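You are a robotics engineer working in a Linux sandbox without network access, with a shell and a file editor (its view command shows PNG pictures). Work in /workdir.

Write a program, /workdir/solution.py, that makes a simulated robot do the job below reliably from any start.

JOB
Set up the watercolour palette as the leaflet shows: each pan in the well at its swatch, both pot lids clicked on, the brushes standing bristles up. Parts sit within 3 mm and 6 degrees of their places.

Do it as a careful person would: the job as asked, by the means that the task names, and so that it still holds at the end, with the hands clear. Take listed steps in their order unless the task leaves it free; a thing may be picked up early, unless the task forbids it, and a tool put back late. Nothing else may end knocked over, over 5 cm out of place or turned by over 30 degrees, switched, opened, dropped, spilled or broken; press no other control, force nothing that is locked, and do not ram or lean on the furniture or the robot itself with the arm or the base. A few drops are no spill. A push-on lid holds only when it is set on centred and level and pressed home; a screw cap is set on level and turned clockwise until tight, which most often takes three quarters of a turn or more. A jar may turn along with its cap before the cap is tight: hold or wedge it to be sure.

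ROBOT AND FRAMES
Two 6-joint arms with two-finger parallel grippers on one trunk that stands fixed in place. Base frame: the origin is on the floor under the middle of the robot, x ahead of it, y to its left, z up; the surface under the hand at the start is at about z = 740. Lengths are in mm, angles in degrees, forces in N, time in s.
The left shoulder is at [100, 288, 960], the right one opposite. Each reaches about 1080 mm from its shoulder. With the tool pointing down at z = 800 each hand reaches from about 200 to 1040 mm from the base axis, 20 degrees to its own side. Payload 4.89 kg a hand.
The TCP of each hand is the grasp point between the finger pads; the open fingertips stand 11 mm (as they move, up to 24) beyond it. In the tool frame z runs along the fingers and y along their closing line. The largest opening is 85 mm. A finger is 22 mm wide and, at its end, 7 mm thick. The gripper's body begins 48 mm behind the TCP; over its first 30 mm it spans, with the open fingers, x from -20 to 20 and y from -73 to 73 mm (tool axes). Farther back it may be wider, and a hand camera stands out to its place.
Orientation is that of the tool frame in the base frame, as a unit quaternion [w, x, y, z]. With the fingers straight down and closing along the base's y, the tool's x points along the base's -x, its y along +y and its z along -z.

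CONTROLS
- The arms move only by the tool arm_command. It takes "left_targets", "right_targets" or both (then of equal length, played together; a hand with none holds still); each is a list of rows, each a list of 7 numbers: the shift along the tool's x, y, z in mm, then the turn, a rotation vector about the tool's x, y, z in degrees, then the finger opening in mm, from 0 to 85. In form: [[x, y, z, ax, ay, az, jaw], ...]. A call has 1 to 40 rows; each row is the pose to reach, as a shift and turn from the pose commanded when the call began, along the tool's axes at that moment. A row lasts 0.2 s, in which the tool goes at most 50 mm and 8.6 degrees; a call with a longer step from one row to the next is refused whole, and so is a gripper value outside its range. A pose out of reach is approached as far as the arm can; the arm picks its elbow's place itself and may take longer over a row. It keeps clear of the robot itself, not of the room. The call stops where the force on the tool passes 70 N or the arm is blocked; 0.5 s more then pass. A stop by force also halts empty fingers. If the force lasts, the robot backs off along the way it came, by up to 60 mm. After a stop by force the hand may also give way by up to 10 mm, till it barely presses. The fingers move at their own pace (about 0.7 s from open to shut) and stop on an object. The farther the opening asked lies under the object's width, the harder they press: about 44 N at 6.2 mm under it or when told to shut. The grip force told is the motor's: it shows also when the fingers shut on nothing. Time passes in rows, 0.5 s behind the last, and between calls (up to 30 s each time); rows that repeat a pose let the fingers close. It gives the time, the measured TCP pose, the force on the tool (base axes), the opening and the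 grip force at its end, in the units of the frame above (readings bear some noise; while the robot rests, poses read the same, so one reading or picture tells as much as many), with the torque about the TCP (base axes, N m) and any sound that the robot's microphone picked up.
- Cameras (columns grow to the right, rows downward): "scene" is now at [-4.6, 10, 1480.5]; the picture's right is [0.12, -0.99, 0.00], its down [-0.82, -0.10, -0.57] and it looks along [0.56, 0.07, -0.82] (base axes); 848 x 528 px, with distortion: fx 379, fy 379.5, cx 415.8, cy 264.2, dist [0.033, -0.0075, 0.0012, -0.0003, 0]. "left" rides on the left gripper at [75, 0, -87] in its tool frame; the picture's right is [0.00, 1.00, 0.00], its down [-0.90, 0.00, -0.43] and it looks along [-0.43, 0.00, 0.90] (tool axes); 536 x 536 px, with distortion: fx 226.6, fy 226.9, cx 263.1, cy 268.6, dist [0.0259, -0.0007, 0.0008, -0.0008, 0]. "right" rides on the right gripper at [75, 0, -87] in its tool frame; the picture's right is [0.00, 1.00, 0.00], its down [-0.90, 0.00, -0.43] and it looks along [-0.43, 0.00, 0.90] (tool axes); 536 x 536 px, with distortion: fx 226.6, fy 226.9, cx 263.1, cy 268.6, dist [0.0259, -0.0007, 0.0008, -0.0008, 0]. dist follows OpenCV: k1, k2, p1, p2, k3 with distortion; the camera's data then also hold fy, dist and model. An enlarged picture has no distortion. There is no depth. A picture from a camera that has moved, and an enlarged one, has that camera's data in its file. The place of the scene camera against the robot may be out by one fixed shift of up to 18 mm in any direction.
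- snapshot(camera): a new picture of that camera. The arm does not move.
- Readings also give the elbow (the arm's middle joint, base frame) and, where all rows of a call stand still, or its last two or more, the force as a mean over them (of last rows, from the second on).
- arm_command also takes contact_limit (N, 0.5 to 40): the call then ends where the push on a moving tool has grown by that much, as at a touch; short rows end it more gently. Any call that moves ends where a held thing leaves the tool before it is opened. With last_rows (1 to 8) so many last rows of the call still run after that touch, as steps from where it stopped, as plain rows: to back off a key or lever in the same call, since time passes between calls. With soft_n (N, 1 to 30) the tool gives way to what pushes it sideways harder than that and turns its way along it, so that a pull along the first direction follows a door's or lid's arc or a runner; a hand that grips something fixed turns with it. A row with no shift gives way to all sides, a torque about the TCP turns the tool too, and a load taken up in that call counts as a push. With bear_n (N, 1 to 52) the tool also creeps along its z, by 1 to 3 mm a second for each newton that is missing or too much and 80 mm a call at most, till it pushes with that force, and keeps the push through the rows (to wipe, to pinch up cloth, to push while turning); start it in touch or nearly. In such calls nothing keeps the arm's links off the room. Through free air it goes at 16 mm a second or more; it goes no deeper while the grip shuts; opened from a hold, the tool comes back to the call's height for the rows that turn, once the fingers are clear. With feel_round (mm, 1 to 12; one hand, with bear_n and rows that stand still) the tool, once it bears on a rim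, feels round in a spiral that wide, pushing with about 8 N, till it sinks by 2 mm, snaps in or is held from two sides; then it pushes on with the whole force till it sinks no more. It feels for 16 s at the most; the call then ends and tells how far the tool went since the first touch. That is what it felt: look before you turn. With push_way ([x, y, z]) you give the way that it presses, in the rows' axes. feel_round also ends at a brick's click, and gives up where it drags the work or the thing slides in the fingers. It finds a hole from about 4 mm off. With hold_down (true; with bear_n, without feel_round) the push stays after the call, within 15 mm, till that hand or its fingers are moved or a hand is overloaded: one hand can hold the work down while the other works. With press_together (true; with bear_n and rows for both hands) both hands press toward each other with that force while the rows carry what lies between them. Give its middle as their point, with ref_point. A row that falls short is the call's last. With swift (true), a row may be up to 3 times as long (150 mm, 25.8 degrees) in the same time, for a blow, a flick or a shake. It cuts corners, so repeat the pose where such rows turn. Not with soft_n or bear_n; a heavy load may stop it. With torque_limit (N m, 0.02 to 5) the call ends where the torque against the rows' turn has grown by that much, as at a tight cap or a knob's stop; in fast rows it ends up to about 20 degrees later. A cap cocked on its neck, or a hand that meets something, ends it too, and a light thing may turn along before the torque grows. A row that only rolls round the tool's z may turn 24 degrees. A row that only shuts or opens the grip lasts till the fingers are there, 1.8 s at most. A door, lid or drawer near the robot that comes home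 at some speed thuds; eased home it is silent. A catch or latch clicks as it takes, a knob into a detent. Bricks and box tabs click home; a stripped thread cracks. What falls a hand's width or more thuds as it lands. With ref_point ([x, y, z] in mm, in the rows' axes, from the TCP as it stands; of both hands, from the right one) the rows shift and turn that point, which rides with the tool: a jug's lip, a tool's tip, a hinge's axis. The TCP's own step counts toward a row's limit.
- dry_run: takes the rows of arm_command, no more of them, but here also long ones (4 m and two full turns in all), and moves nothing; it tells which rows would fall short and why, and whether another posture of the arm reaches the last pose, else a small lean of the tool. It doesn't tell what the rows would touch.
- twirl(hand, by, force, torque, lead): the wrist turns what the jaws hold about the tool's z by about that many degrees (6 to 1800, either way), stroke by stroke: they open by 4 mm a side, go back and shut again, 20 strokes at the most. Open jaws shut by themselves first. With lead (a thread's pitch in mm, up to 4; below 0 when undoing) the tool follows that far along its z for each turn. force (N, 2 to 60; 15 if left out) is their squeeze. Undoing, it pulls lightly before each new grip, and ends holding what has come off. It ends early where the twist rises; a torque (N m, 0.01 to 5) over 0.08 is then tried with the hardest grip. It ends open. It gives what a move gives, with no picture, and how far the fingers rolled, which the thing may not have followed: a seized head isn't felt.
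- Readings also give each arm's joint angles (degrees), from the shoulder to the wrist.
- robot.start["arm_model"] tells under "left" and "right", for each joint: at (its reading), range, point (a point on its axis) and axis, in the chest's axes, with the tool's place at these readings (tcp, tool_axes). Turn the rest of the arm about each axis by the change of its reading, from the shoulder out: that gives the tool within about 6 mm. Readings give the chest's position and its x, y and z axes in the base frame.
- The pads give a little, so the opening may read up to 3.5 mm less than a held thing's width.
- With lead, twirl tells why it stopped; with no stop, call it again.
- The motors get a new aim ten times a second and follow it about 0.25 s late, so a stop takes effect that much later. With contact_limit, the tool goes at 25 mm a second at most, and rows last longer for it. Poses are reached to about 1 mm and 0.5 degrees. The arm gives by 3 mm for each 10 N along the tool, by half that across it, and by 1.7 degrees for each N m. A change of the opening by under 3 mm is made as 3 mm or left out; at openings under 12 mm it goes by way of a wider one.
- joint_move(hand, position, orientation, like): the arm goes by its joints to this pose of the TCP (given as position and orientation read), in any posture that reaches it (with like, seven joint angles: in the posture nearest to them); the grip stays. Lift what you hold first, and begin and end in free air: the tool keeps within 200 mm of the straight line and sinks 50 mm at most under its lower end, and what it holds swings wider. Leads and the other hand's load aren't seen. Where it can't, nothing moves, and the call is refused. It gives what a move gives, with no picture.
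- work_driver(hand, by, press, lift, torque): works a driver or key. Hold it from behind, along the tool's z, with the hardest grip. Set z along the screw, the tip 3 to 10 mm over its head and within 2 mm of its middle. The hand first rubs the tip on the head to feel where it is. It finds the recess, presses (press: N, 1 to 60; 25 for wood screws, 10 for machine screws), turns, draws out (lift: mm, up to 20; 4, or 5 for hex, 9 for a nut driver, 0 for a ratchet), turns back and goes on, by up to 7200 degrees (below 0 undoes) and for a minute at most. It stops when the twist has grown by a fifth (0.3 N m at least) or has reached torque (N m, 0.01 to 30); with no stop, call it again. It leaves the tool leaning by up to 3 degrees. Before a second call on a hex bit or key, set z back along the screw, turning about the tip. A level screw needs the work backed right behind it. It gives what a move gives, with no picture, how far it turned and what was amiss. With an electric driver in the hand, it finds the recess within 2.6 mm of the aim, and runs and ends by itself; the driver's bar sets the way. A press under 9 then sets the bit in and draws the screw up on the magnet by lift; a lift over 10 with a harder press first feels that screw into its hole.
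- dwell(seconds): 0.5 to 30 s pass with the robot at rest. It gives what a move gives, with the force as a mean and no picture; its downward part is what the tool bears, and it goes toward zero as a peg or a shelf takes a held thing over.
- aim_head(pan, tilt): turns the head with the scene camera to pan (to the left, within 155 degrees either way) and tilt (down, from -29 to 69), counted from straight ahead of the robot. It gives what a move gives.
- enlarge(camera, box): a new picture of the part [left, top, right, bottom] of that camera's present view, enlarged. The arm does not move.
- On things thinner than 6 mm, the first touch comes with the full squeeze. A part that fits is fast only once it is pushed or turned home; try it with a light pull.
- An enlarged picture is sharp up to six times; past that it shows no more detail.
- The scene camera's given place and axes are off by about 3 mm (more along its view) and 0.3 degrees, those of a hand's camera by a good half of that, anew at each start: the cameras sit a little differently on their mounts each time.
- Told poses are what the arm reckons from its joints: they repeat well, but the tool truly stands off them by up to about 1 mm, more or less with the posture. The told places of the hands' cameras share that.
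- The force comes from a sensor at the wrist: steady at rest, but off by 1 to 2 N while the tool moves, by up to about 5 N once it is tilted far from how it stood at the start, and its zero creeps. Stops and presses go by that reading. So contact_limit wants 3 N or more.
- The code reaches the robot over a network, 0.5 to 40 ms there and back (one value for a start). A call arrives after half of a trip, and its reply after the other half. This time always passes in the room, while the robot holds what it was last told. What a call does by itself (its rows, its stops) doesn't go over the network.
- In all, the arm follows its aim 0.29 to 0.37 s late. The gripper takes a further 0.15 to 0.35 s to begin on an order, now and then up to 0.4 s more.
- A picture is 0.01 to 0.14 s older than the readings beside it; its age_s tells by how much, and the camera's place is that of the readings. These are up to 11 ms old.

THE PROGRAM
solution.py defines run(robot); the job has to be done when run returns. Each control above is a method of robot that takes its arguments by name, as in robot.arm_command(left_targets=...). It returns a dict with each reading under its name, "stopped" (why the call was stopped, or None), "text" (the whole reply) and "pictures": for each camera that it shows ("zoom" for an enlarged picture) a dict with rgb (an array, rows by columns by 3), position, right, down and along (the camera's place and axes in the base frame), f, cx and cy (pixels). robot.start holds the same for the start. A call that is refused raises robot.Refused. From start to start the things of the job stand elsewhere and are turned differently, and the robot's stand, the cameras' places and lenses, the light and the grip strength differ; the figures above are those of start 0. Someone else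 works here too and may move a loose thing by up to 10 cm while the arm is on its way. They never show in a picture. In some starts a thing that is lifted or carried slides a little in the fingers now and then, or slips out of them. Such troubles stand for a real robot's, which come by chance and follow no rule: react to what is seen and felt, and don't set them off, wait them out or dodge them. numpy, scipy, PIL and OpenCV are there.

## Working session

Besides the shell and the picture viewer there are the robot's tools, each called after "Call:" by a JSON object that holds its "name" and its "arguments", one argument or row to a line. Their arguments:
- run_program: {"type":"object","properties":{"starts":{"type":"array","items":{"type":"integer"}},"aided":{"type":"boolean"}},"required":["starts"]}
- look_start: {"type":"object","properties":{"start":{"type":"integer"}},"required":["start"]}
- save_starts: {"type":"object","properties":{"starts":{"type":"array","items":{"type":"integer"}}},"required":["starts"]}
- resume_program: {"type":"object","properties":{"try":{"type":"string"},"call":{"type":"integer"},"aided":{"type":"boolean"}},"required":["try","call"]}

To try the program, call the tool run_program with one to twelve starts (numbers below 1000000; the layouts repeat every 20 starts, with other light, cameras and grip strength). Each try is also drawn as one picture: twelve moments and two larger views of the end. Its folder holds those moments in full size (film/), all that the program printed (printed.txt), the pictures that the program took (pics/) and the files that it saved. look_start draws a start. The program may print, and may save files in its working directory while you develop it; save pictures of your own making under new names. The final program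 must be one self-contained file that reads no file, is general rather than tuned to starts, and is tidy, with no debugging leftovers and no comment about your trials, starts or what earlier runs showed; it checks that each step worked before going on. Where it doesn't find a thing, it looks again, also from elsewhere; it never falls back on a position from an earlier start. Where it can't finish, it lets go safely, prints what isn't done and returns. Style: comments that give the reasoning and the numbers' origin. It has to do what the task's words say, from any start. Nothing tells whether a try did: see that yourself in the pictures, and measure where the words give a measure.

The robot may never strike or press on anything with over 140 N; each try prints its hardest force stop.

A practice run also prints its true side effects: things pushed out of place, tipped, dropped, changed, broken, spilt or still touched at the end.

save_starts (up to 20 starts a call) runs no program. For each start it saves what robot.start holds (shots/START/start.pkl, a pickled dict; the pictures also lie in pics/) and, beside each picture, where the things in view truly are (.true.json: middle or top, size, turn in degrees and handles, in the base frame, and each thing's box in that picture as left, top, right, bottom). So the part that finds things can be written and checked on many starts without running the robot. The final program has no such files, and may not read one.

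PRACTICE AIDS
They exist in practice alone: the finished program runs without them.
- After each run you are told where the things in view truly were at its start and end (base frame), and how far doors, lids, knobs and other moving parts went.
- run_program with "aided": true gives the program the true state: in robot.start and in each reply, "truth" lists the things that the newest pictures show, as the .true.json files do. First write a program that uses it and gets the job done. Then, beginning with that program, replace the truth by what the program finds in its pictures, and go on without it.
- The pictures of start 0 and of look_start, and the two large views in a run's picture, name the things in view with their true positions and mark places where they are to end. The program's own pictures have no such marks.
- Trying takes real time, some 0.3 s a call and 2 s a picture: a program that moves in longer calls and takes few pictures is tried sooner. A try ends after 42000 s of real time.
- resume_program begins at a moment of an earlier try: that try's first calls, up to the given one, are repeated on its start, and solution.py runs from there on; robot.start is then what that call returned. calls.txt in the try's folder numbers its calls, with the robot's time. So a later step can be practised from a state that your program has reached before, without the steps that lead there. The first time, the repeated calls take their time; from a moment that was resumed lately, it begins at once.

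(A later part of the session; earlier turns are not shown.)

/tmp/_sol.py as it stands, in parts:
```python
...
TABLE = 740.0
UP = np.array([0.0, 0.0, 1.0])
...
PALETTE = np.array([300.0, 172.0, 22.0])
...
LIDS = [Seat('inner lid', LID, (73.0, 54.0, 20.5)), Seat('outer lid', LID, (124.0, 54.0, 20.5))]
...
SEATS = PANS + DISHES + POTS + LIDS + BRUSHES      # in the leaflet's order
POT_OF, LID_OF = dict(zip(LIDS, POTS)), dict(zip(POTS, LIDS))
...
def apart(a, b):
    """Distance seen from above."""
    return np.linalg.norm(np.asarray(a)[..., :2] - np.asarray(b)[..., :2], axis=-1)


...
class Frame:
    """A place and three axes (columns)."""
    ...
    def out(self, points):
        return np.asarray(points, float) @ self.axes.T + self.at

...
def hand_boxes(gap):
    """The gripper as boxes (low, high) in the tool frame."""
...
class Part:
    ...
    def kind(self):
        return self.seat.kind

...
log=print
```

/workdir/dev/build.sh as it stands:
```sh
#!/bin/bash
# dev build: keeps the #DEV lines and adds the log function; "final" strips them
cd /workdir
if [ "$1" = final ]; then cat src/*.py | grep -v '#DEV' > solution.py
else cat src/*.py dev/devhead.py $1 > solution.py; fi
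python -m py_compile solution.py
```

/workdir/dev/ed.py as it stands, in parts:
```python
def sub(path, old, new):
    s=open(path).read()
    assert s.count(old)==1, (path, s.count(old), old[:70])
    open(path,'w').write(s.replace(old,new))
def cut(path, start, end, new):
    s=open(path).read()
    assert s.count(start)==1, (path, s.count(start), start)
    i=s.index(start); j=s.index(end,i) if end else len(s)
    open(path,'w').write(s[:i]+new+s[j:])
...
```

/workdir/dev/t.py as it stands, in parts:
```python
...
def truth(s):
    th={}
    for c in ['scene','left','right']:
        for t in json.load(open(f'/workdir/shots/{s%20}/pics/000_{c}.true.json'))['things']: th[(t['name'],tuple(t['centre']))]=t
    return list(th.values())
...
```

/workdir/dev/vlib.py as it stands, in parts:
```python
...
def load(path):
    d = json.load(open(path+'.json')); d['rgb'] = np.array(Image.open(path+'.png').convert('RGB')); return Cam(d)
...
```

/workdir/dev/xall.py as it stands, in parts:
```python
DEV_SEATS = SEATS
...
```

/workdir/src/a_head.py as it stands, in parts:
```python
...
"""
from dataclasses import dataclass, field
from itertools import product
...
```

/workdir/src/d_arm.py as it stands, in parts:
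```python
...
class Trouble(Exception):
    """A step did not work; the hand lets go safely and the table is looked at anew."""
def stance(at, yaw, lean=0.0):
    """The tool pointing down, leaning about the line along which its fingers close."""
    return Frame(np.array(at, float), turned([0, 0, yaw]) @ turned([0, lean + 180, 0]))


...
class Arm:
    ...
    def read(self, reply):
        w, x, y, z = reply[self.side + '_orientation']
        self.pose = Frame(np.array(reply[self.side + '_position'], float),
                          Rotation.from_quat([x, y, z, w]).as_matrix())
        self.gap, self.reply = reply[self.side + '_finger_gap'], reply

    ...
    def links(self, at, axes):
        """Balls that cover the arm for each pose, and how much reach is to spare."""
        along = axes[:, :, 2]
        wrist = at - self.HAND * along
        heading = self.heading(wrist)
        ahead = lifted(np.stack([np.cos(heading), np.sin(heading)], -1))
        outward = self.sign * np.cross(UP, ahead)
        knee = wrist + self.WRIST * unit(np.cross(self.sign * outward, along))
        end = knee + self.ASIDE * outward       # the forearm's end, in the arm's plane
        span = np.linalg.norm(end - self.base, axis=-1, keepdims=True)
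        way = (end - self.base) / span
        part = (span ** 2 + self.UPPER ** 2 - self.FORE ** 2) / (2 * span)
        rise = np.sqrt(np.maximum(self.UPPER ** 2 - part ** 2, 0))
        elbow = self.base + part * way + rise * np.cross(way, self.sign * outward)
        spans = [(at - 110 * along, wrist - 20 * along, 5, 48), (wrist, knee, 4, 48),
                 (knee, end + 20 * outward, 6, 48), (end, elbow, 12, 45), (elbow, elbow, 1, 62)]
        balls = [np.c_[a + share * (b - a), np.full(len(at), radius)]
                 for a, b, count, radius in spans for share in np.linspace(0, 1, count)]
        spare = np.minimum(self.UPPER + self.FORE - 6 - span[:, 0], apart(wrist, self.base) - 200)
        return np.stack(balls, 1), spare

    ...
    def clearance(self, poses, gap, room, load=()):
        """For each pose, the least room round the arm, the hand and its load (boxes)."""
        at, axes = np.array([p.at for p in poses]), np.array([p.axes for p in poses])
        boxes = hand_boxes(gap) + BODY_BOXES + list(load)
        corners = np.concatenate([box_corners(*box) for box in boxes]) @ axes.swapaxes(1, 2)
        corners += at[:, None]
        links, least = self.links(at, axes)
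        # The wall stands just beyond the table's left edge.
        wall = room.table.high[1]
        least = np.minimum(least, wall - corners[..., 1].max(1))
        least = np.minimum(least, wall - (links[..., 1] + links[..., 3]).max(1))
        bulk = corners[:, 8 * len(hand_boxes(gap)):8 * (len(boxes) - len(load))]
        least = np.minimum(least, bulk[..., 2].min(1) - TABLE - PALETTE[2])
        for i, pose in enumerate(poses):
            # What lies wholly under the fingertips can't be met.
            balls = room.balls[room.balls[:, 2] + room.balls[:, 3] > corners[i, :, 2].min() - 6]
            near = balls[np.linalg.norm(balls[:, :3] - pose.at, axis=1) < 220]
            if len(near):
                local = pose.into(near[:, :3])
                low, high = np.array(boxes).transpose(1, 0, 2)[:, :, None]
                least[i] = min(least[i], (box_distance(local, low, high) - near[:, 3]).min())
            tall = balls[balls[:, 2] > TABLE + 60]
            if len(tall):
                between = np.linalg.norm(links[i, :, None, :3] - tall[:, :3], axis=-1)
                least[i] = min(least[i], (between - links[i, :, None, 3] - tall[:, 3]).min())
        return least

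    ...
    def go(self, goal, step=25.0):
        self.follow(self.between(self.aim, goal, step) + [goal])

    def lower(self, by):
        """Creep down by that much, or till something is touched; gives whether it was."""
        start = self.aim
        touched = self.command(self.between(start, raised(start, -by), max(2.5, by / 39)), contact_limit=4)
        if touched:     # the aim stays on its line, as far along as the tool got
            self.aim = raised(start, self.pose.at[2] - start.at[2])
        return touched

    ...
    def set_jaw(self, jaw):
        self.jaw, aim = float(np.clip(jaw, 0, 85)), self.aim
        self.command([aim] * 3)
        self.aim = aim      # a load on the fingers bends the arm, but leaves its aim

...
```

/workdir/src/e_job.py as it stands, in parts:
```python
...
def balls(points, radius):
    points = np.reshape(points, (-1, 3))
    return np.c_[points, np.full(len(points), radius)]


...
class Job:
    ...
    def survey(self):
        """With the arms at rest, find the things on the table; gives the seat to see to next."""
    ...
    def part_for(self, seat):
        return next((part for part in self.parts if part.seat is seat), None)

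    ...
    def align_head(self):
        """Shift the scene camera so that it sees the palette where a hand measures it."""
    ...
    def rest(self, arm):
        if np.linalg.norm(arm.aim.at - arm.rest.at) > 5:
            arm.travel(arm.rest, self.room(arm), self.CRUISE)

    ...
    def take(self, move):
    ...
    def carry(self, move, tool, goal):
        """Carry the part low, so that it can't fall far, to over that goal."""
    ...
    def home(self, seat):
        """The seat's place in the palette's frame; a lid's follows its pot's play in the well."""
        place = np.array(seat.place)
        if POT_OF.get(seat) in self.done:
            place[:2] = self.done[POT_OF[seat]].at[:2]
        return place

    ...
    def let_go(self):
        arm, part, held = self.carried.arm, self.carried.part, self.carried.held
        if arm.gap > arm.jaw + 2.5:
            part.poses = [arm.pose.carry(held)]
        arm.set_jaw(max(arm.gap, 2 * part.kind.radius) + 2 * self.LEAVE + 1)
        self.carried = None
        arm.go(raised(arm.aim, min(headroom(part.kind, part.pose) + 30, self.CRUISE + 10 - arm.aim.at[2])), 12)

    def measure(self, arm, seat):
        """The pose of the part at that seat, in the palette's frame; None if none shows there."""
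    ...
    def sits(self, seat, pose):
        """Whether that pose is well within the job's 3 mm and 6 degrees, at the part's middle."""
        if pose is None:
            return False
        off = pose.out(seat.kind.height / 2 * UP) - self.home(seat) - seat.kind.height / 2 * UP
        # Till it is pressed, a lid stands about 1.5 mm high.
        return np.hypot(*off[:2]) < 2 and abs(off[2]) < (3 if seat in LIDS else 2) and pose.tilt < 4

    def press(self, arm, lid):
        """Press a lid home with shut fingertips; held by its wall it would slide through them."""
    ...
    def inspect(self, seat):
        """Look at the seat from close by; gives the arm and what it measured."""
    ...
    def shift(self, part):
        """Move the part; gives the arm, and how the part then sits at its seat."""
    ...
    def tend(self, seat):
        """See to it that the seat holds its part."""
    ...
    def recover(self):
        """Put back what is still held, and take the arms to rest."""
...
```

```bash
cd /workdir; cat src/e_job.py
```

```text
# ------------------------------------------------------------------ the job

def balls(points, radius):
    points = np.reshape(points, (-1, 3))
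    return np.c_[points, np.full(len(points), radius)]


def part_balls(part):
    kind = part.kind
    if kind is BRUSH:   # standing, it gets a margin, as it may lean in its hole
        axis = np.arange(4, kind.height, 6)[:, None] * UP
        return balls(part.pose.out(axis), kind.radius + 4 * (part.pose.tilt < 60))
    return balls(part.pose.out([circle((0, 0), kind.radius - 3, z, 20)[0]
                                for z in np.arange(kind.height - 3, 2, -9)]), 3)


def edge_balls(frame, size):
    return balls(frame.out(top_outline(size - 8, 6.0)[0]) - 4 * UP, 4)


def gripping(kind, pose, axes):
    """The tool's pose, with these axes, for holding a part that has that pose."""
    # A leaning pad (22 mm wide) reaches lowest with one corner, so take the part near that.
    aside = -6 * np.clip(axes[2, 0] / 0.26, -1, 1)
    slant = axes[:, 0] @ pose.axes[:, 2]
    point = pose.out((kind.grip + 11 * abs(slant) + aside * slant) * UP)
    if pose.tilt > 60:  # round a lying part that corner has to reach well past the middle
        point -= (min(kind.radius - 1.2, 9) - (11 - abs(aside)) * abs(axes[2, 0])) * UP
    return Frame(point - axes @ (aside, 0, fingertip(2 * kind.radius)), axes)


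def leans_for(kind):
    """The tool's leans against a part's axis, best first; a brush has to pass the gripper's body."""
    return (-25, -17, -33) if kind is BRUSH else (0, -9, 9, -17, 17, -25, 25, -33, 33)


def headroom(kind, pose):
    """How far the part stands above the fingertips that hold it."""
    tilt = np.radians(pose.tilt)
    return (kind.height - kind.grip) * max(np.cos(tilt), 0) + kind.radius * np.sin(tilt)


def bringing(tool, held, goal):
    """The tool's pose, turned as little as can be, that gives the held part the goal's foot and axis."""
    turn = Rotation.align_vectors(goal.axes[:, 2], tool.axes @ held.axes[:, 2])[0].as_matrix()
    axes = turn @ tool.axes
    return Frame(goal.at - axes @ held.at, axes)


def load_of(kind, held):
    """Boxes in the tool's frame round the held part."""
    heights = np.linspace(0, kind.height, int(kind.height / 20) + 2)
    rings = held.out([circle((0, 0), kind.radius, z)[0] for z in heights])
    return [(np.minimum(a.min(0), b.min(0)), np.maximum(a.max(0), b.max(0))) for a, b in zip(rings, rings[1:])]


@dataclass
class Move:
    """How an arm is to move a part; with no goal it only looks at it."""
    arm: Arm
    part: Part
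    take: Frame             # the tool's pose when it grips
    leave: Frame = None     # and when it lets go
    goal: Frame = None      # the part's pose then
    held: Frame = None      # the part's pose in the tool's frame


class Job:
    # The open fingers stand this far off each side of a part when taking it, and when letting go.
    TAKE, LEAVE = 5.0, 3.0
    # At this height the empty fingers pass over the brushes, wherever those stand.
    CRUISE = TABLE + BRUSH.height + 55
    TRIES = 6

    def __init__(self, robot):
        self.robot = robot
        self.arms = [Arm(robot, side) for side in ('left', 'right')]
        self.head = None                    # corrects the scene camera's told place
        self.table = self.palette = self.leaflet = self.block = self.paints = None
        self.parts = []                     # those not yet in place, as last seen
        self.done = {}                      # seat: its part's pose in the palette's frame
        self.shown = set()                  # done seats at which the last survey saw the part
        self.checked = set()                # and those that a hand has seen since the last pick
        self.clicked = set()                # the seats whose lid was heard to snap on
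        self.failures = dict.fromkeys(SEATS, 0)
        self.tried = {seat: [] for seat in SEATS}   # the tool's axes in each try
        self.carried = None

    # ---- looking over the table

    def overview(self, camera, mount, arm=None):
        """Pictures of the table: one of all of it, and four enlarged ones that overlap."""
        def picture(box):
            zoom = self.robot.enlarge(camera=camera, box=np.array(box, int).tolist())
            return View(zoom['pictures']['zoom'], mount, arm)

        whole = View(self.robot.snapshot(camera=camera)['pictures'][camera], mount)
        self.table = self.table or find_table(whole)
        uv = whole.project(box_corners(lifted(self.table.low - 20, TABLE), lifted(self.table.high + 20, TABLE + 40)))
        first, last = np.clip([uv.min(0), uv.max(0)], 0, whole.size)
        size = 0.55 * (last - first)
        corners = product(*zip(first, last - size))
        return Overview(picture(np.r_[first, last]), [picture(np.r_[c, c + size]) for c in corners], self.table)

    def viewpoints(self):
        """Overviews from the head and, for as long as more are asked for, from high over the table."""
        yield self.overview('scene', self.head)
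        middle = (self.table.low + self.table.high) / 2
        for arm, yaw in product(self.arms, (80, -80)):
            place = arm.base + unit(lifted(middle - arm.base[:2])) * min(apart(middle, arm.base), 520)
            arm.go(stance(lifted(place, arm.rest.at[2] - 50), yaw, 15), 45)
            overview = self.overview(arm.side, arm.mount, arm)
            arm.go(arm.rest, 45)
            yield overview

    def placed(self):
        return [Part(seat, [self.palette.carry(pose)]) for seat, pose in self.done.items()]

    def standing(self):
        return [(pose.at, seat.kind.radius, pose.at[2] + seat.kind.height) for seat, pose in self.done.items()]

    def find_furniture(self, overview):
        """Find the palette, the leaflet and the brushes' block; gives whether that worked."""
        palette = find_palette(overview, self.table, self.standing(), self.palette)
        if palette.support < 0.6:
            return False
        self.palette = Frame.level(lifted(palette.pose.at, TABLE + PALETTE[2]), palette.pose.yaw)
        # The swatches are read while nothing hides them, by the camera that is to find the pans.
        self.paints = self.paints or read_paints(overview, self.palette)
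        self.leaflet = find_leaflet(overview, self.table, self.palette, self.leaflet).pose
        block = find_block(overview, self.table, [(self.palette, PALETTE), leaflet_face(self.leaflet)], self.block)
        self.block = block.pose if block.support > 0.25 else None
        log('survey palette', palette.pose.at, round(palette.pose.yaw, 2), round(palette.support, 2), 'leaflet', self.leaflet.at, 'block', block.pose.at, round(block.support, 2))  #DEV
        return True

    def survey(self):
        """With the arms at rest, find the things on the table; gives the seat to see to next."""
        seat, scene = None, None
        for overview in self.viewpoints():
            first = scene is None
            if first and not self.find_furniture(overview):
                continue
            scene = Scene(overview, self.table, self.palette, self.paints, leaflet_face(self.leaflet))
            if first:
                # A brush may lean in its hole, which shows only from close by.
                self.shown = {done for done in self.done if done not in BRUSHES and scene.shows(done)}
                self.parts = []
                seat = self.next_seat()
            missing = [other for other in SEATS if other not in self.done and not self.part_for(other)]
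            holes = list(self.block.out(BLOCK_FEET)) if self.block else []
            holes += [self.palette.out(other.place) for other in BRUSHES]
            self.parts += scene.upright_parts(missing, self.placed() + self.parts, holes)
            if seat in missing and not self.part_for(seat):
                self.parts += filter(None, [scene.stray_part(seat, self.placed() + self.parts)])
            if seat not in missing or self.part_for(seat):
                break
        if scene is None:
            raise Trouble('the palette was not found')
        return seat

    def part_for(self, seat):
        return next((part for part in self.parts if part.seat is seat), None)

    def room(self, arm, without=None, palette=True):
        """All that this arm has to miss, but for one seat's part."""
        found = [part_balls(part) for part in self.parts + self.placed() if part.seat is not without]
        found += [edge_balls(self.palette, PALETTE)] if palette else []
        found += [edge_balls(self.block, BLOCK)] if self.block else []
        face, size = leaflet_face(self.leaflet)
        found.append(balls(face.out(Grid(-size / 2, size / 2 + 1, 20).points(0)), 18))
        # The next desk isn't looked at, so it counts as full, up to 200 mm high.
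        fence = Grid((self.table.low[0], TABLE), (self.table.high[0], TABLE + 200), 40).xy
        found.append(balls(np.insert(fence, 1, self.table.low[1] - 70, axis=-1), 35))
        for other in self.arms:
            if other is not arm:
                found.append(other.links(other.pose.at[None], other.pose.axes[None])[0][0])
                found.append(balls(other.pose.out([(0, -40, -20), (0, 40, -20), (60, 0, -100)]), 55))
        return Room(np.concatenate(found), self.table)

    def palette_in(self, view, search=6.0, held=()):
        """The palette's pose as this picture from a hand shows it."""
        fit = fit_outline(view, palette_outline(self.standing() + list(held)), self.palette,
                          search, (9, 9, 3, 0.5, 0.5, 2), search / 10)
        log('  palette', fit.pose.at, np.round([fit.pose.yaw, fit.pose.tilt, fit.support, fit.count], 2))  #DEV
        if fit.support < 0.55 or fit.count < 60:
            raise Trouble('the palette is not where it was')
        return fit.pose

    def calibrate(self, arm):
        """Find how the hand's camera truly sits: seen from three sides, the palette must agree."""
        toward = unit(lifted(arm.base - self.palette.at))
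        place = self.palette.at + toward * max(40, apart(arm.base, self.palette.at) - 720)
        sightings = []
        for yaw in (-60, 0, 60):
            arm.travel(stance(lifted(place, self.CRUISE), yaw), self.room(arm), self.CRUISE)
            view = arm.look(self.palette.at, 200)
            sightings.append((view.told, view.frame.relative(self.palette_in(view, 25))))

        def frames(x):
            return Frame(np.zeros(3)).nudged(x[:6]), self.palette.nudged(np.r_[x[6:8], 0, 0, 0, x[8]])

        def misfit(x):
            # Each is scaled by what may be expected: of a fit, and of the camera's told place.
            mount, palette = frames(x)
            seen = [told.carry(mount).carry(pose) for told, pose in sightings]
            return np.r_[np.ravel([np.r_[(pose.at - palette.at) / 0.3, turn_between(pose, palette) / 0.08]
                                   for pose in seen]), x[:3] / 2, x[3:6] / 0.3]

        solved = least_squares(misfit, np.zeros(9))
        log('calibrated', arm.side, solved.x, round(np.abs(solved.fun).max(), 2))  #DEV
        if np.abs(solved.fun).max() > 5:
            raise Trouble('the views of the palette disagree')
        arm.mount, self.palette = frames(solved.x)

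    def align_head(self):
        """Shift the scene camera so that it sees the palette where a hand measures it."""
        if not any(map(self.find_furniture, self.viewpoints())):
            raise Trouble('the palette was not found')
        self.calibrate(self.arms[0])
        self.rest(self.arms[0])
        # The palette's size tells how far off it is, and so most of the error along the view.
        overview = self.overview('scene', None)
        seen = find_palette(overview, self.table, [])
        shift = self.palette.at - seen.pose.at
        log('head shift', shift)  #DEV
        if seen.support < 0.6 or np.linalg.norm(shift) > 30:    # told: 18 mm, and some more on its mount
            raise Trouble('the head and the hand disagree about the palette')
        self.head, self.table, self.paints = Frame(shift @ overview.whole.told.axes), None, None

    def rest(self, arm):
        if np.linalg.norm(arm.aim.at - arm.rest.at) > 5:
            arm.travel(arm.rest, self.room(arm), self.CRUISE)

    # ---- choosing how to move a part

    def prices(self, arm, poses, gap, room):
        """What each of these poses of the tool costs: the less room it leaves, the more."""
        free = np.minimum(arm.clearance(poses, gap, room),
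                          arm.spare([raised(pose, self.CRUISE - pose.at[2]) for pose in poses]))
        twist = np.abs([arm.yaw(pose)[1] for pose in poses])
        tips = np.array([pose.out(box_corners((-11, -gap / 2 - 7, 0), (11, gap / 2 + 7, fingertip(gap))))
                         for pose in poses])
        wood = box_distance(self.palette.into(tips), -PALETTE * (0.5, 0.5, 1), PALETTE * (0.5, 0.5, 0))
        above = np.minimum(wood, tips[..., 2] - TABLE).min(1) > -1
        # The last joint turns by 180 degrees either way; some of that is kept in hand.
        return np.where((free > 0) & above & (twist < 155), 4 * np.exp(-free.clip(0) / 4) + 0.002 * twist, np.inf)

    def plan(self, part, leans, goals=()):
        """The move to one of the goals that leaves most room; the first leans are the best."""
        kind, pose, best, cheapest = part.kind, part.pose, None, np.inf
        rise = 0 if goals else headroom(kind, pose)
        for arm in self.arms:
            rooms = self.room(arm, part.seat, pose.at[2] < TABLE + 15), self.room(arm, part.seat, False)
            for rank, lean in enumerate(leans):
                cost = 0.2 * rank + 0.001 * apart(arm.base, np.mean([p.at for p in [pose, *goals[:1]]], 0))
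                takes = [raised(gripping(kind, pose, pose.axes @ stance(UP, yaw, lean).axes), rise)
                         for yaw in range(0, 360, 12)]
                # The fingers come straight down, so they have to close nearly level.
                takes = [take for take in takes if abs(take.axes[2, 1]) < 0.18 and take.axes[2, 2] < -0.5]
                if cost > cheapest or not takes:
                    continue
                price = self.prices(arm, takes, 2 * (kind.radius + self.TAKE), rooms[0])
                # After a failure, another side may go better.
                price += [sum(take.axes[:, 1] @ axes[:, 1] > 0.87 for axes in self.tried[part.seat])
                          for take in takes]
                move, cost = Move(arm, part, takes[price.argmin()]), cost + price.min()
                if goals and cost < cheapest:
                    leaves = [goal.carry(pose.relative(move.take)) for goal in goals]
                    price = self.prices(arm, leaves, 2 * (kind.radius + self.LEAVE), rooms[1])
                    price += [0.002 * abs(arm.yaw(leave)[0] - arm.yaw(move.take)[0]) for leave in leaves]
                    move.leave, move.goal, cost = leaves[price.argmin()], goals[price.argmin()], cost + price.min()
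                if cost < cheapest:
< truncated lines 275-296 >
...   flat = abs(pose.at[2] - TABLE - kind.radius) < 3 and abs(pose.tilt - 90) < 4
        spot = self.clear_spot(part) + kind.radius * UP
        lying = [Frame.tipped(spot, toward, 90) for toward in (-110, -90, -70, 70, 90, 110)]
        lying = [Frame(goal.out(-kind.height / 2 * UP), goal.axes) for goal in lying]
        return (flat and self.plan(part, (-45, -38, -52), seated)) or self.plan(part, (-90, 90, -70, 70), lying)

    # ---- moving a part

    def approach(self, move):
        """Bring the open fingers to 35 mm over the part's top."""
        arm, part = move.arm, move.part
        if arm.mount is None:
            self.calibrate(arm)
        for other in self.arms:
            if other is not arm:
                self.rest(other)
        arm.jaw = 2 * (part.kind.radius + self.TAKE)
        grip = gripping(part.kind, part.pose, move.take.axes)
        arm.travel(raised(grip, headroom(part.kind, part.pose) + 35), self.room(arm, part.seat), self.CRUISE)

    def locate(self, arm, part):
        """The part's pose, from close by."""
        kind = part.kind
        view = arm.look(part.pose.out(kind.height / 2 * UP), max(kind.radius, kind.height / 2) + 32)
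        others = [other.pose.at for other in self.parts + self.placed() if other.seat is not part.seat]

        def best(guesses, doubt):
            fits = [fit_part(view, kind, guess, 12, doubt, self.sunk(kind, guess)) for guess in guesses]
            return max(fits, key=lambda fit: fit.support
                       * all(np.linalg.norm(fit.pose.at - place) > 6 for place in others))

        if kind is BRUSH:   # it is too thin to tell its distance, so what it rests on is trusted
            fit = best(part.poses, (9, 0.1, 0.3))
            if fit.support < kind.plain and part.pose.tilt < 60:
                fit = best([fit.pose] + leanings(part.pose, 0, [BRUSH_LEAN]), (9, 0.1, 1))
        else:
            fit = best(part.poses, (9, 2, 2))
            if fit.support < kind.plain:
                tipped = [guess for pose in part.poses for guess in leanings(pose, kind.height, (14, 28, 44))]
                fit = best([fit.pose] + tipped, (9, 9, 9))
        log('  located', fit.pose.at, 'off', fit.pose.at - part.pose.at, np.round([fit.pose.tilt, fit.support, fit.count], 2))  #DEV
        if fit.support < 0.45:
            raise Trouble('it is not where it was seen')
        return Frame.tipped(fit.pose.at, fit.pose.toward, fit.pose.tilt * (fit.pose.tilt > 2))

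    def sunk(self, kind, pose):
        """Whether a part with that pose stands in a well or hole."""
        in_palette = (np.abs(self.palette.into(pose.at) + 3 * UP) < PALETTE * (0.5, 0.5, 0.1)).all()
        return pose.tilt < 10 and (kind is BRUSH or in_palette)

    def reach(self, part):
        """Come over the part with a plan that fits its pose as the hand sees it."""
        for _ in range(3):
            move = self.choose(part) or self.plan(part, leans_for(part.kind))
            if move is None:
                break
            self.approach(move)
            before, part.poses = part.pose, [self.locate(move.arm, part)]
            if (move.goal and np.linalg.norm(part.pose.at - before.at) < 6
                    and before.relative(part.pose).tilt < 5):
                return move
        raise Trouble('no hand has room for it')

    def take(self, move):
        arm, kind, pose = move.arm, move.part.kind, move.part.pose
        grip, rise = gripping(kind, pose, move.take.axes), headroom(kind, pose) + 10
        self.checked.clear()
        arm.go(raised(grip, rise))
        touched = arm.lower(rise)
        log('  down', arm.pose.at - grip.at, touched)  #DEV
        if touched and arm.pose.at[2] > grip.at[2] + 2:
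            raise Trouble('something is in the way of the fingers')
        move.take, move.held = arm.aim, arm.pose.relative(pose)
        self.carried = move
        arm.set_jaw(2 * kind.radius - 7)
        log('  gripped', arm.gap, arm.reply[arm.side + '_finger_force'], arm.reply[arm.side + '_contact_force'])  #DEV
        if not -4 < arm.gap - 2 * kind.radius < 1.5:
            raise Trouble('the fingers did not close on it')
        # The pads have squared it, and brought it into their middle.
        axis = unit(move.held.axes[:, 2] * (1, 0, 1))
        move.held = Frame(move.held.at * (1, 0, 1), np.array([np.cross((0, 1, 0), axis), (0, 1, 0), axis]).T)

    def carry(self, move, tool, goal):
        """Carry the part low, so that it can't fall far, to over that goal."""
        arm, kind = move.arm, move.part.kind
        there = bringing(tool, move.held, goal)
        clear = self.palette.at[2] + 20 - goal.at[2]
        load = load_of(kind, move.held)
        arm.travel(raised(there, max(clear, kind.depth + 13)), self.room(arm, move.part.seat),
                   there.at[2] + clear, load, step=30.0)

    def in_hand(self, move, doubt):
        """Measure the part in the fingers, and the palette, in one picture."""
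        arm, kind = move.arm, move.part.kind
        guess = arm.pose.carry(move.held)
        view = arm.look(guess.at + kind.height / 4 * UP, 85)
        fit = fit_part(view, kind, guess, 7, doubt)
        if fit.support < kind.plain:    # it may have slid down the pads, and swung between them
            pads = Frame(arm.pose.out(fingertip(arm.gap) * UP), arm.pose.axes)
            slid = [pads.carry(Frame(-drop * UP @ pads.axes, turned([0, swing, 0])).carry(pads.relative(guess)))
                    for drop, swing in product((0, 3), (-16, -8, -3, 3, 8, 16))]
            other = best_fit(fit_part(view, kind, pose, 7, doubt) for pose in slid)
            log('  slid?', round(fit.support, 2), arm.pose.relative(other.pose).at, round(other.pose.tilt, 1), round(other.support, 2))  #DEV
            fit = other if other.support > fit.support + 0.1 else fit
        log('  held', arm.pose.relative(fit.pose).at, 'moved', fit.pose.at - guess.at, np.round([fit.pose.tilt, fit.support, fit.count], 2))  #DEV
        if fit.support < 0.45:
            raise Trouble('it does not show in the fingers')
        move.held = arm.pose.relative(fit.pose)
        foot = self.palette.into(fit.pose.at)
        self.palette = self.palette_in(view, held=[(foot, kind.radius, foot[2] + kind.height)])

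    def home(self, seat):
        """The seat's place in the palette's frame; a lid's follows its pot's play in the well."""
        place = np.array(seat.place)
        if POT_OF.get(seat) in self.done:
            place[:2] = self.done[POT_OF[seat]].at[:2]
        return place

    def insert(self, move):
        """Lower the part into its well, or over its pot, till it is felt to stand."""
        arm, seat = move.arm, move.part.seat
        depth, home = seat.kind.depth, self.home(seat)
        # The thin brush tells little about its distance, so at first the pick is trusted for that.
        doubt = (0.4, 4, 0.4) if seat.kind is BRUSH else (5, 4, 5)
        for _ in range(4):
            hover = arm.aim
            self.in_hand(move, doubt)
            arm.go(bringing(arm.aim, move.held, Frame(self.palette.out(home + (depth + 12) * UP))))
            arm.lower(depth + 13)
            touched = self.palette.into(arm.pose.out(move.held.at)) - home  #DEV
            if self.palette.into(arm.pose.out(move.held.at))[2] < home[2] + depth + 1.5:
                arm.go(arm.push(6, 5))      # that may be a mere graze, from which its bevel guides it in
            foot = self.palette.into(arm.pose.out(move.held.at))
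            log('  lowered', foot - home, touched, arm.reply[arm.side + '_contact_force'])  #DEV
            if foot[2] - home[2] < 0.45 * depth:
                return
            if seat.kind is BRUSH:      # its foot has met the rim, which tells how far down it hangs
                move.held = arm.pose.relative(raised(arm.pose.carry(move.held), -foot[2]))
                doubt = (5, 0.3, 1)
            arm.go(raised(arm.aim, hover.at[2] - arm.aim.at[2]))
        raise Trouble('it does not go into its place')

    def set_down(self, move, tool, goal):
        """Carry the part to that goal, and lower it till it is felt to rest."""
        self.carry(move, tool, goal)
        move.arm.lower(move.arm.pose.out(move.held.at)[2] - goal.at[2] + 3)

    def let_go(self):
        arm, part, held = self.carried.arm, self.carried.part, self.carried.held
        if arm.gap > arm.jaw + 2.5:
            part.poses = [arm.pose.carry(held)]
        arm.set_jaw(max(arm.gap, 2 * part.kind.radius) + 2 * self.LEAVE + 1)
        self.carried = None
        arm.go(raised(arm.aim, min(headroom(part.kind, part.pose) + 30, self.CRUISE + 10 - arm.aim.at[2])), 12)

    def measure(self, arm, seat):
        """The pose of the part at that seat, in the palette's frame; None if none shows there."""
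        kind, home = seat.kind, self.home(seat)
        view = arm.look(self.palette.out(home + kind.height / 2 * UP), 85)
        self.palette = self.palette_in(view, held=[(home, kind.radius, home[2] + kind.height)])
        guess = self.palette.carry(Frame(home))
        if kind is BRUSH:
            fit = best_fit(fit_part(view, kind, pose, 2, (0.4, 0.1, 3), True)
                           for pose in [guess] + leanings(guess, 0, [BRUSH_LEAN]))
        else:
            fit = fit_part(view, kind, guess, 4, (5, 4, 5), kind is not LID)
        pose = self.palette.relative(fit.pose)
        log('  check', pose.at - home, np.round([pose.tilt, pose.toward, fit.support, fit.count], 2))  #DEV
        return pose if fit.support > 0.45 else None

    def sits(self, seat, pose):
        """Whether that pose is well within the job's 3 mm and 6 degrees, at the part's middle."""
        if pose is None:
            return False
        off = pose.out(seat.kind.height / 2 * UP) - self.home(seat) - seat.kind.height / 2 * UP
        # Till it is pressed, a lid stands about 1.5 mm high.
        return np.hypot(*off[:2]) < 2 and abs(off[2]) < (3 if seat in LIDS else 2) and pose.tilt < 4

    def press(self, arm, lid):
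        """Press a lid home with shut fingertips; held by its wall it would slide through them."""
        start, top = arm.aim, self.palette.out(lid.at + LID.height * UP)
        # Leaning fingertips meet it with their lower edge.
        edge = np.array([-11 * np.clip(arm.aim.axes[2, 0] / 0.08, -1, 1), 0, fingertip(0)])
        arm.set_jaw(0)
        arm.go(Frame(top + 5 * UP - arm.aim.axes @ edge, arm.aim.axes))
        arm.lower(10)
        def depth(tag): log('  ', tag, self.palette.into(arm.pose.out(edge)) - lid.at - LID.height * UP, arm.reply[arm.side + '_contact_force'], arm.heard)  #DEV
        depth('touch')  #DEV
        for force in (15, 27, 39, 50):      # push fits take up to 45 N
            level = arm.push(force, 8)
            depth(force)  #DEV
            if 'snap' in arm.heard:
                break
        arm.go(raised(level, 12), 12)
        arm.jaw = 2 * (LID.radius + self.TAKE)
        arm.go(start, 8)

    def inspect(self, seat):
        """Look at the seat from close by; gives the arm and what it measured."""
        part = Part(seat, [Frame(self.palette.out(self.home(seat)))])
        move = self.plan(part, leans_for(seat.kind))
        if move is None:
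            raise Trouble('no hand has room to look at it')
        self.approach(move)
        return move.arm, self.measure(move.arm, seat)

    def shift(self, part):
        """Move the part; gives the arm, and how the part then sits at its seat."""
        move = self.reach(part)
        arm = move.arm
        self.tried[part.seat].append(move.take.axes)
        self.take(move)
        if move.goal.tilt > 60:
            self.set_down(move, move.leave, move.goal)
            self.let_go()
            raise Trouble('it lay awkwardly, and was laid on the bare table')
        self.clicked.discard(part.seat)
        self.carry(move, move.leave, move.goal)
        self.insert(move)
        self.let_go()
        return arm, self.measure(arm, part.seat)

    def tend(self, seat):
        """See to it that the seat holds its part."""
        part, arm, pose = self.part_for(seat), None, None
        for each in self.arms:
            each.heard = ''
        if part is None or apart(part.pose.at, self.palette.out(seat.place)) < 4:
            arm, pose = self.inspect(seat)
        was_done = self.done.pop(seat, None)
        for _ in range(3):
            if self.sits(seat, pose):
                break
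            part = Part(seat, [self.palette.carry(pose)]) if pose else part
            if part is None:
                raise Trouble('it is no longer in its place' if was_done else 'it was not found')
            (arm, pose), part = self.shift(part), None
        if self.sits(seat, pose) and seat in LIDS and seat not in self.clicked:
            self.press(arm, pose)
            if 'snap' not in arm.heard:
                raise Trouble('it did not click')
            self.clicked.add(seat)
            pose = self.measure(arm, seat)
        if not self.sits(seat, pose):
            raise Trouble('it does not sit right')
        self.done[seat] = pose
        self.checked.add(seat)

    # ---- the whole job

    def recover(self):
        """Put back what is still held, and take the arms to rest."""
        move = self.carried
        if move:
            arm = move.arm
            arm.set_jaw(arm.jaw)    # gives empty fingers the time to show it
            if arm.gap > arm.jaw + 2.5 and np.linalg.norm(arm.aim.at - move.take.at) > 2:
                self.set_down(move, move.take, move.part.pose)
            self.let_go()
        for arm in self.arms:
            if self.leaflet:
                self.rest(arm)
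            else:
                arm.go(arm.rest, 45)

    def next_seat(self):
        """The first seat that is open, or whose part no longer shows there."""
        for seat in DEV_SEATS:
            if seat in self.done:
                due = seat not in self.shown | self.checked and LID_OF.get(seat) not in self.done
            else:
                due = seat not in LIDS or POT_OF[seat] in self.done
            if due and self.failures[seat] < self.TRIES:
                return seat

    def run(self):
        for _ in range(4 * len(SEATS)):
            seat = None
            try:
                self.recover()
                if self.head is None:
                    self.align_head()
                seat = self.survey()
                if seat is None:
                    break
                log('==', seat.name, self.arms[0].reply['clock'], round(_time.time() - _T0))  #DEV
                self.tend(seat)
            except (Trouble, self.robot.Refused) as trouble:
                print('%s: %s' % (seat.name if seat else 'between parts', trouble))
                log('TROUBLE', trouble)  #DEV
                if seat:
                    self.failures[seat] += 1
        print('not done:', [seat.name for seat in SEATS if seat not in self.done])


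def run(robot):
    Job(robot).run()
```

```bash
cd /workdir; sed -n 270,302p src/e_job.py; cat dev/devhead.py; cat dev/ed.py; cat dev/t.py; cat dev/s7.py; cat dev/b5.py; cat dev/tr.sh; cat dev/ls.py; ls runs | tail -30
```

```text
                    leaves = [goal.carry(pose.relative(move.take)) for goal in goals]
                    price = self.prices(arm, leaves, 2 * (kind.radius + self.LEAVE), rooms[1])
                    price += [0.002 * abs(arm.yaw(leave)[0] - arm.yaw(move.take)[0]) for leave in leaves]
                    move.leave, move.goal, cost = leaves[price.argmin()], goals[price.argmin()], cost + price.min()
                if cost < cheapest:
                    best, cheapest = move, cost
                    info = lean  #DEV
        if best: log('plan', best.arm.side, 'lean', info, 'yaw', np.round([best.arm.yaw(p)[0] for p in (best.take, best.leave) if p]), 'cost', round(cheapest, 2), 'from', pose.at, round(pose.tilt), 'to', best.goal and best.goal.at)  #DEV
        return best

    def clear_spot(self, part):
        """The place on the table with most room round it."""
        grid = Grid(self.table.low, self.table.high, 20.0).points(TABLE).reshape(-1, 3)
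        things = self.room(self.arms[0], part.seat).balls
        room = np.min([apart(grid[:, None], things[things[:, 2] < self.CRUISE]).min(1),
                       box_distance(self.palette.into(grid)[:, :2], -PALETTE[:2] / 2, PALETTE[:2] / 2),
                       -box_distance(grid[:, :2], self.table.low, self.table.high)], 0)
        return grid[(np.minimum(room, 110) - 0.05 * apart(grid, self.palette.at)).argmax()]

    def choose(self, part):
        """Straight to its seat if that can be done, or else first to a clear spot."""
        kind, pose = part.kind, part.pose
        seated = [Frame.level(self.palette.out(part.seat.place), yaw) for yaw in range(0, 360, 12)]
        if pose.tilt < 60:
            return self.plan(part, leans_for(kind), seated)
        # Standing a part up takes a quarter turn, shared between the leans at both ends.
        flat = abs(pose.at[2] - TABLE - kind.radius) < 3 and abs(pose.tilt - 90) < 4
        spot = self.clear_spot(part) + kind.radius * UP
        lying = [Frame.tipped(spot, toward, 90) for toward in (-110, -90, -70, 70, 90, 110)]
        lying = [Frame(goal.out(-kind.height / 2 * UP), goal.axes) for goal in lying]
        return (flat and self.plan(part, (-45, -38, -52), seated)) or self.plan(part, (-90, 90, -70, 70), lying)

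    # ---- moving a part


import time as _time
np.set_printoptions(precision=2, suppress=True, linewidth=200, legacy='1.25')
_T0 = _time.time()
def log(*a):
    with open('log.txt', 'a') as f:
        print(*a, file=f)
def sub(path, old, new):
    s=open(path).read()
    assert s.count(old)==1, (path, s.count(old), old[:70])
    open(path,'w').write(s.replace(old,new))
def cut(path, start, end, new):
    s=open(path).read()
    assert s.count(start)==1, (path, s.count(start), start)
    i=s.index(start); j=s.index(end,i) if end else len(s)
    open(path,'w').write(s[:i]+new+s[j:])
A='/workdir/src/a_head.py'; B='/workdir/src/b_view.py'; C='/workdir/src/c_find.py'; D='/workdir/src/d_arm.py'; J='/workdir/src/e_job.py'
import sys,glob,json,pickle,time
import numpy as np, cv2
from PIL import Image
np.set_printoptions(precision=2,suppress=True,linewidth=170)
sys.path.insert(0,'/workdir/dev')
from vlib import sheet
_src=''.join(open(f).read() for f in sorted(glob.glob('/workdir/src/*.py')))+'\nlog=print\n'
open('/tmp/_sol.py','w').write(_src)
exec(compile(_src,'/tmp/_sol.py','exec'))
def pic(path):
    path=path.replace('.png','')
    d=json.load(open(path+'.json')); d['rgb']=np.array(Image.open(path+'.png').convert('RGB')); return d
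NOM=Frame(np.array([75.,0,-87.]),np.array([[0,1,0],[-0.9026,0,-0.4305],[-0.4305,0,0.9026]]).T)
def V(path,gap=None,mount=None):
    v=View(pic(path),mount or Frame(np.zeros(3)))
    if gap is not None:
        v.tool=v.frame.carry(NOM.relative(Frame(np.zeros(3)))); v.gap=gap
    return v
def draw(v,outline,pose,im=None,col=(0,255,0),k=1):
    im=cv2.resize(v.rgb.astype(np.uint8),None,fx=k,fy=k,interpolation=cv2.INTER_CUBIC) if im is None else im
    P=pose.out(outline(pose.into(v.frame.at))[0]); s=v.shows(P)
    for uv in v.project(P[s]): cv2.circle(im,tuple(np.rint(((uv+.5)*k-.5)*8).astype(int)),6,col,-1,cv2.LINE_AA,3)
    return im
def truth(s):
    th={}
    for c in ['scene','left','right']:
        for t in json.load(open(f'/workdir/shots/{s%20}/pics/000_{c}.true.json'))['things']: th[(t['name'],tuple(t['centre']))]=t
    return list(th.values())
def eul(f): return Rotation.from_matrix(f.axes).as_euler('xyz',degrees=True)
exec(open('/workdir/dev/t.py').read())
import os,re
def surveys(run):
    fs=sorted(f[:-4] for f in os.listdir(run+'/pics') if f.endswith('.png'))
    fs.sort(key=lambda f:int(f.split('_')[0]))
    return [fs[i:i+6] for i in range(1,len(fs)-5) if fs[i].endswith('scene') and all(f.endswith('zoom') for f in fs[i+1:i+6])]
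def load_ov(run,names,head=None):
    vs=[V(f'{run}/pics/{n}',None,head) for n in names]
    tb=find_table(vs[0]); return tb,Overview(vs[1],vs[2:],tb)
exec(open('/workdir/dev/s7.py').read())
run='/workdir/runs/021_start10'
sv=[s for s in surveys(run)]
print([(i,s[0]) for i,s in enumerate(sv)])
ims=[]
for i in (7,-1):
    tb,ov=load_ov(run,sv[i])
    g=Grid((490,-50),(710,380),0.4)
    ims.append(ov.colours(g.points(765))[::-1,::-1].astype(np.uint8))
Image.fromarray(np.vstack(ims)).save('/workdir/v/a.png')
#!/bin/bash
# show the blocks of a run's log that end in trouble
for d in "$@"; do echo "##### $d"; awk '/^==/{blk=$0; next} /^survey|^filled|^brush cost|route|  palette/{next} {blk=blk"\n"$0} /^TROUBLE/{print blk}' $d/log.txt | cut -c1-220; done
import sys,os,re
sys.path.insert(0,'/workdir/dev')
from vlib import sheet
def hand_pics(run):
    fs=sorted((f[:-4] for f in os.listdir(run+'/pics') if f.endswith('.png')),key=lambda f:int(f.split('_')[0]))
    import json
    out=[]
    for f in fs:
        d=json.load(open(f'{run}/pics/{f}.json'))
        if f.endswith('zoom') and d['position'][2]<1400: out.append(f)
    return out
if __name__=='__main__':
    run=sys.argv[1]; fs=hand_pics(run)
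    if len(sys.argv)==2: print(list(enumerate(fs)))
    else:
        sel=[fs[int(i)] for i in sys.argv[2].split(',')]
        print(sel); sheet([f'{run}/pics/{f}.png' for f in sel],'/workdir/v/a.png',int(sys.argv[3]) if len(sys.argv)>3 else 3,float(sys.argv[4]) if len(sys.argv)>4 else 0.7)
011_start2
012_start2
013_start0
013_start11
013_start2
014_start0
014_start1
014_start2
014_start3
014_start4
014_start5
015_start1
015_start3
015_start6
015_start7
015_start8
015_start9
016_start7
017_start1
018_start7
019_start1
020_start4
020_start9
021_start10
021_start11
021_start12
021_start13
021_start14
021_start15
022_start1
```

```bash
cd /workdir; cat > dev/l1.py <<'EOF'
exec(open('/workdir/dev/t.py').read())
class R: pass
r=R(); r.start=pickle.load(open('/workdir/shots/1/start.pkl','rb'))
arm=Arm(r,'right')
for t in truth(1): print(t['name'],t['centre'],t.get('size'))
for yaw,lean,at in ((150,56,(938.6,-116.7,770.4)),(165,50,None),(-30,-54,None),(-30,-66,(931.9,-129.9,806.8))):
    p=stance((952,-130,740),yaw,lean); p=Frame(p.at-p.axes@(0,0,23)+10*UP,p.axes)
    if at: p=Frame(np.array(at),p.axes)
    L,s=arm.links(p.at[None],p.axes[None])
    print(yaw,lean,p.at); print(L[0][[0,4,8,14,15,17,19,21]])
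EOF
python dev/l1.py; tail -5 runs/022_start1/calls.txt; ls runs/022_start1 runs/022_start1/pics | tail -22
```

```text
wooden palette [760.0, 131.0, 751.0] [300.0, 172.0, 22.0]
deep white pan [568.0, 380.0, 746.0] [33.0, 33.0, 12.0]
deep silver pan [558.0, 167.0, 746.0] [33.0, 33.0, 12.0]
deep gold pan [594.0, 314.0, 746.0] [33.0, 33.0, 12.0]
deep copper pan [813.0, 345.0, 746.0] [33.0, 33.0, 12.0]
deep bronze pan [623.0, 161.0, 746.0] [33.0, 33.0, 12.0]
deep red pan [634.0, 417.0, 746.0] [33.0, 33.0, 12.0]
deep pink pan [588.0, 233.0, 746.0] [33.0, 33.0, 12.0]
deep purple pan [719.0, 327.0, 746.0] [33.0, 33.0, 12.0]
deep blue pan [632.0, 41.0, 746.0] [33.0, 33.0, 12.0]
deep teal pan [660.0, 325.0, 746.0] [33.0, 33.0, 12.0]
deep green pan [634.0, 470.0, 746.0] [33.0, 33.0, 12.0]
deep black pan [822.0, 397.0, 746.0] [33.0, 33.0, 12.0]
steel water pot [789.0, -94.0, 757.0] [36.0, 36.0, 34.0]
steel water pot [674.0, -79.0, 757.0] [36.0, 36.0, 34.0]
mixing dish [614.0, -27.0, 748.0] [44.0, 44.0, 16.0]
150 56 [ 938.6 -116.7  770.4]
[[ 859.62  -71.1   831.91   48.  ]
 [ 750.49   -8.1   916.91   48.  ]
 [ 696.75  -41.58  836.96   48.  ]
 [ 750.18 -186.01  836.96   48.  ]
 [ 743.24 -167.25  836.96   45.  ]
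 [ 689.15 -187.27  878.83   45.  ]
 [ 635.05 -207.28  920.7    45.  ]
 [ 580.95 -227.29  962.56   45.  ]]
165 50 [ 934.98 -125.44  764.78]
[[ 853.59 -103.63  835.49   48.  ]
 [ 741.12  -73.49  933.19   48.  ]
 [ 688.67  -97.07  848.97   48.  ]
 [ 731.78 -244.91  848.97   48.  ]
 [ 726.18 -225.71  848.97   45.  ]
 [ 674.67 -240.74  895.88   45.  ]
 [ 623.15 -255.76  942.78   45.  ]
 [ 571.63 -270.79  989.69   45.  ]]
-30 -54 [ 935.89 -120.7   763.52]
[[ 858.82  -76.2   828.18   48.  ]
 [ 752.32  -14.72  917.52   48.  ]
 [ 695.99  -48.18  839.37   48.  ]
 [ 748.23 -193.04  839.37   48.  ]
 [ 741.45 -174.23  839.37   45.  ]
 [ 687.62 -193.64  881.86   45.  ]
 [ 633.79 -213.06  924.35   45.  ]
 [ 579.96 -232.47  966.84   45.  ]]
-30 -66 [ 931.9 -129.9  806.8]
[[ 844.87  -79.65  851.54   48.  ]
 [ 724.62  -10.23  913.37   48.  ]
 [ 686.64  -39.71  823.43   48.  ]
 [ 741.12 -183.75  823.43   48.  ]
 [ 734.04 -165.05  823.43   45.  ]
 [ 681.53 -184.91  867.33   45.  ]
 [ 629.02 -204.77  911.24   45.  ]
 [ 576.5  -224.64  955.14   45.  ]]
75 125.6 s arm_command
76 129.1 s arm_command
77 130.4 s arm_command
78 134.7 s arm_command
79 137.8 s arm_command
032_zoom.json
032_zoom.png
034_zoom.json
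034_zoom.png
037_zoom.json
037_zoom.png
043_zoom.json
043_zoom.png
050_zoom.json
050_zoom.png
057_zoom.json
057_zoom.png
063_zoom.json
063_zoom.png
070_zoom.json
070_zoom.png
079_zoom.json
079_zoom.png
086_zoom.json
086_zoom.png
092_zoom.json
092_zoom.png
```

```bash
cd /workdir; cp -r src dev/src_v3; cat > dev/e1.py <<'EOF'
exec(open('/workdir/dev/ed.py').read())
sub(D,"""        spans = [(at - 110 * along, wrist - 20 * along, 5, 48), (wrist, knee, 4, 48),
                 (knee, end + 20 * outward, 6, 48), (end, elbow, 12, 45), (elbow, elbow, 1, 62)]
""","""        spans = [(at - 110 * along, wrist - 20 * along, 5, 48), (wrist, knee, 4, 48), (knee, knee, 1, 70),
                 (knee, end + 20 * outward, 6, 52), (end, elbow, 12, 50), (elbow, elbow, 1, 65)]
""")
cut(D,"        bulk = corners[:, 8 * len","        for i, pose in enumerate(poses):","""        bulk = corners[:, 8 * len(hand_boxes(gap)):8 * (len(boxes) - len(load))]
        under = (links[..., 2] - links[..., 3]).min(1)
        least = np.minimum(least, np.minimum(under, bulk[..., 2].min(1)) - TABLE - PALETTE[2])
""")
sub(D,"""            tall = balls[balls[:, 2] > TABLE + 60]
""","""            tall = balls[balls[:, 2] > under[i] - 40]
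""")
cut(J,"    def tend(self, seat):","    # ---- the whole job",'''    def tend(self, seat):
        """See to it that the seat holds its part."""
        part, arm, pose = self.part_for(seat), None, None
        if part is None and seat not in self.done:
            raise Trouble('it was not found')
        if part is None or apart(part.pose.at, self.palette.out(seat.place)) < 4:
            arm, pose = self.inspect(seat)
        fast = self.done.pop(seat, None) is not None or seat not in LIDS
        for spare in (3, 2, 1, 0):
            if self.sits(seat, pose) and not fast:
                clicked, pose = self.press(arm, pose), self.measure(arm, seat)
                # One that has clicked before stays silent, but stands as low as it should.
                fast = clicked or self.sits(seat, pose, 0.8)
            if self.sits(seat, pose) and fast:
                self.done[seat] = pose
                self.checked.add(seat)
                return
            part = Part(seat, [self.palette.carry(pose)]) if pose else part
            if part is None or not spare:
                raise Trouble('it does not sit in its place')
            (arm, pose), part, fast = self.shift(part), None, seat not in LIDS

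''')
cut(J,"    def sits(self, seat, pose):","    def press(",'''    def sits(self, seat, pose, high=2.5):
        """Whether that pose is well within the job's 3 mm and 6 degrees, at the part's middle."""
        if pose is None:
            return False
        off = pose.out(seat.kind.height / 2 * UP) - self.home(seat) - seat.kind.height / 2 * UP
        # Till it is pressed, a lid stands about 1.5 mm high.
        return np.hypot(*off[:2]) < 2 and -2 < off[2] < high and pose.tilt < 4

''')
sub(J,'''        """Press a lid home with shut fingertips; held by its wall it would slide through them."""
        start, top''','''        """Press a lid home with shut fingertips; gives whether it was heard to snap on."""
        arm.heard = ''
        start, top''')
sub(J,"""        arm.go(start, 8)

""","""        arm.go(start, 8)
        return 'snap' in arm.heard

""")
sub(J,"        self.clicked.discard(part.seat)\n","")
sub(J,"        self.clicked = set()                # the seats whose lid was heard to snap on\n","")
cut(J,"    def recover(self):",None,'''    def recover(self):
        """Put back what is still held, and take the arms to rest."""
        move = self.carried
        if move:
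            arm = move.arm
            arm.set_jaw(arm.jaw)    # gives empty fingers the time to show it
            if arm.gap > arm.jaw + 2.5 and np.linalg.norm(arm.aim.at - move.take.at) > 2:
                with suppress(Trouble):     # with no way back, it is set down where it is
                    self.carry(move, move.take, move.part.pose)
                arm.lower(arm.pose.out(move.held.at)[2] - TABLE + 3)
            self.let_go()
        for arm in self.arms:
            if self.leaflet:
                self.rest(arm)
            else:
                arm.go(arm.rest, 45)

    def next_seat(self):
        """The first seat that is open, or whose part no longer shows there."""
        for seat in DEV_SEATS:
            if seat in self.done:   # a pot is checked through its lid, once that may hide it
                due = seat not in self.shown | self.checked and not self.tried.get(LID_OF.get(seat))
            else:
                due = seat not in LIDS or POT_OF[seat] in self.done
            if due and self.failures[seat] < self.TRIES:
                return seat

    def run(self):
        """Each round begins with empty hands and a new look, so nothing rests on old places."""
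        setbacks = 0
        while setbacks < self.SETBACKS:
            seat = None
            try:
                self.recover()
                if self.head is None:
                    self.align_head()
                seat = self.survey()
                if seat is None:
                    break
                log('==', seat.name, self.arms[0].reply['clock'], round(_time.time() - _T0))  #DEV
                self.tend(seat)
            except (Trouble, self.robot.Refused) as trouble:
                print('%s: %s' % (seat.name if seat else 'between parts', trouble))
                log('TROUBLE', trouble)  #DEV
                setbacks += 1 if seat else 5
                if seat:
                    self.failures[seat] += 1
        with suppress(Trouble, self.robot.Refused):
            self.recover()
        left = [seat.name for seat in SEATS if seat not in self.done]
        print('Not done: %s.' % ', '.join(left) if left else 'The palette is set up.')


def run(robot):
    Job(robot).run()
''')
sub(J,"    TRIES = 6\n","    TRIES, SETBACKS = 6, 40     # failures after which a part, and the job, are given up\n")
sub(A,"from dataclasses import","from contextlib import suppress\nfrom dataclasses import")
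EOF
python dev/e1.py && dev/build.sh dev/xall.py; cat dev/xall.py; grep -n "self.placed\|def set_down" src/e_job.py | head
```

```text
DEV_SEATS = SEATS
DEV_TRIES = 4
153:            self.parts += scene.upright_parts(missing, self.placed() + self.parts, holes)
155:                self.parts += filter(None, [scene.stray_part(seat, self.placed() + self.parts)])
167:        found = [part_balls(part) for part in self.parts + self.placed() if part.seat is not without]
319:        others = [other.pose.at for other in self.parts + self.placed() if other.seat is not part.seat]
437:    def set_down(self, move, tool, goal):
```

```bash
cd /workdir; cat > dev/e2.py <<'EOF'
exec(open('/workdir/dev/ed.py').read())
sub(J,"""        if part is None and seat not in self.done:
            raise Trouble('it was not found')
""","")
sub(J,"""            if part is None or not spare:
                raise Trouble('it does not sit in its place')
""","""            if part is None or not spare:
                raise Trouble('it does not sit right' if part else 'it is not to be seen')
""")
sub(J,"""        setbacks = 0
        while setbacks < self.SETBACKS:
""","""        for _ in range(5 * len(SEATS)):
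""")
sub(J,"""                setbacks += 1 if seat else 5
                if seat:
                    self.failures[seat] += 1
""","""                self.failures[seat] += 1
                if self.failures[None] >= self.TRIES:
                    break
""")
sub(J,"    TRIES, SETBACKS = 6, 40     # failures after which a part, and the job, are given up\n","    TRIES = 6       # failures after which a part is given up\n")
sub(J,"self.failures = dict.fromkeys(SEATS, 0)","self.failures = dict.fromkeys(SEATS + [None], 0)")
EOF
python dev/e2.py && dev/build.sh dev/xall.py
```

```text
(no output)
```

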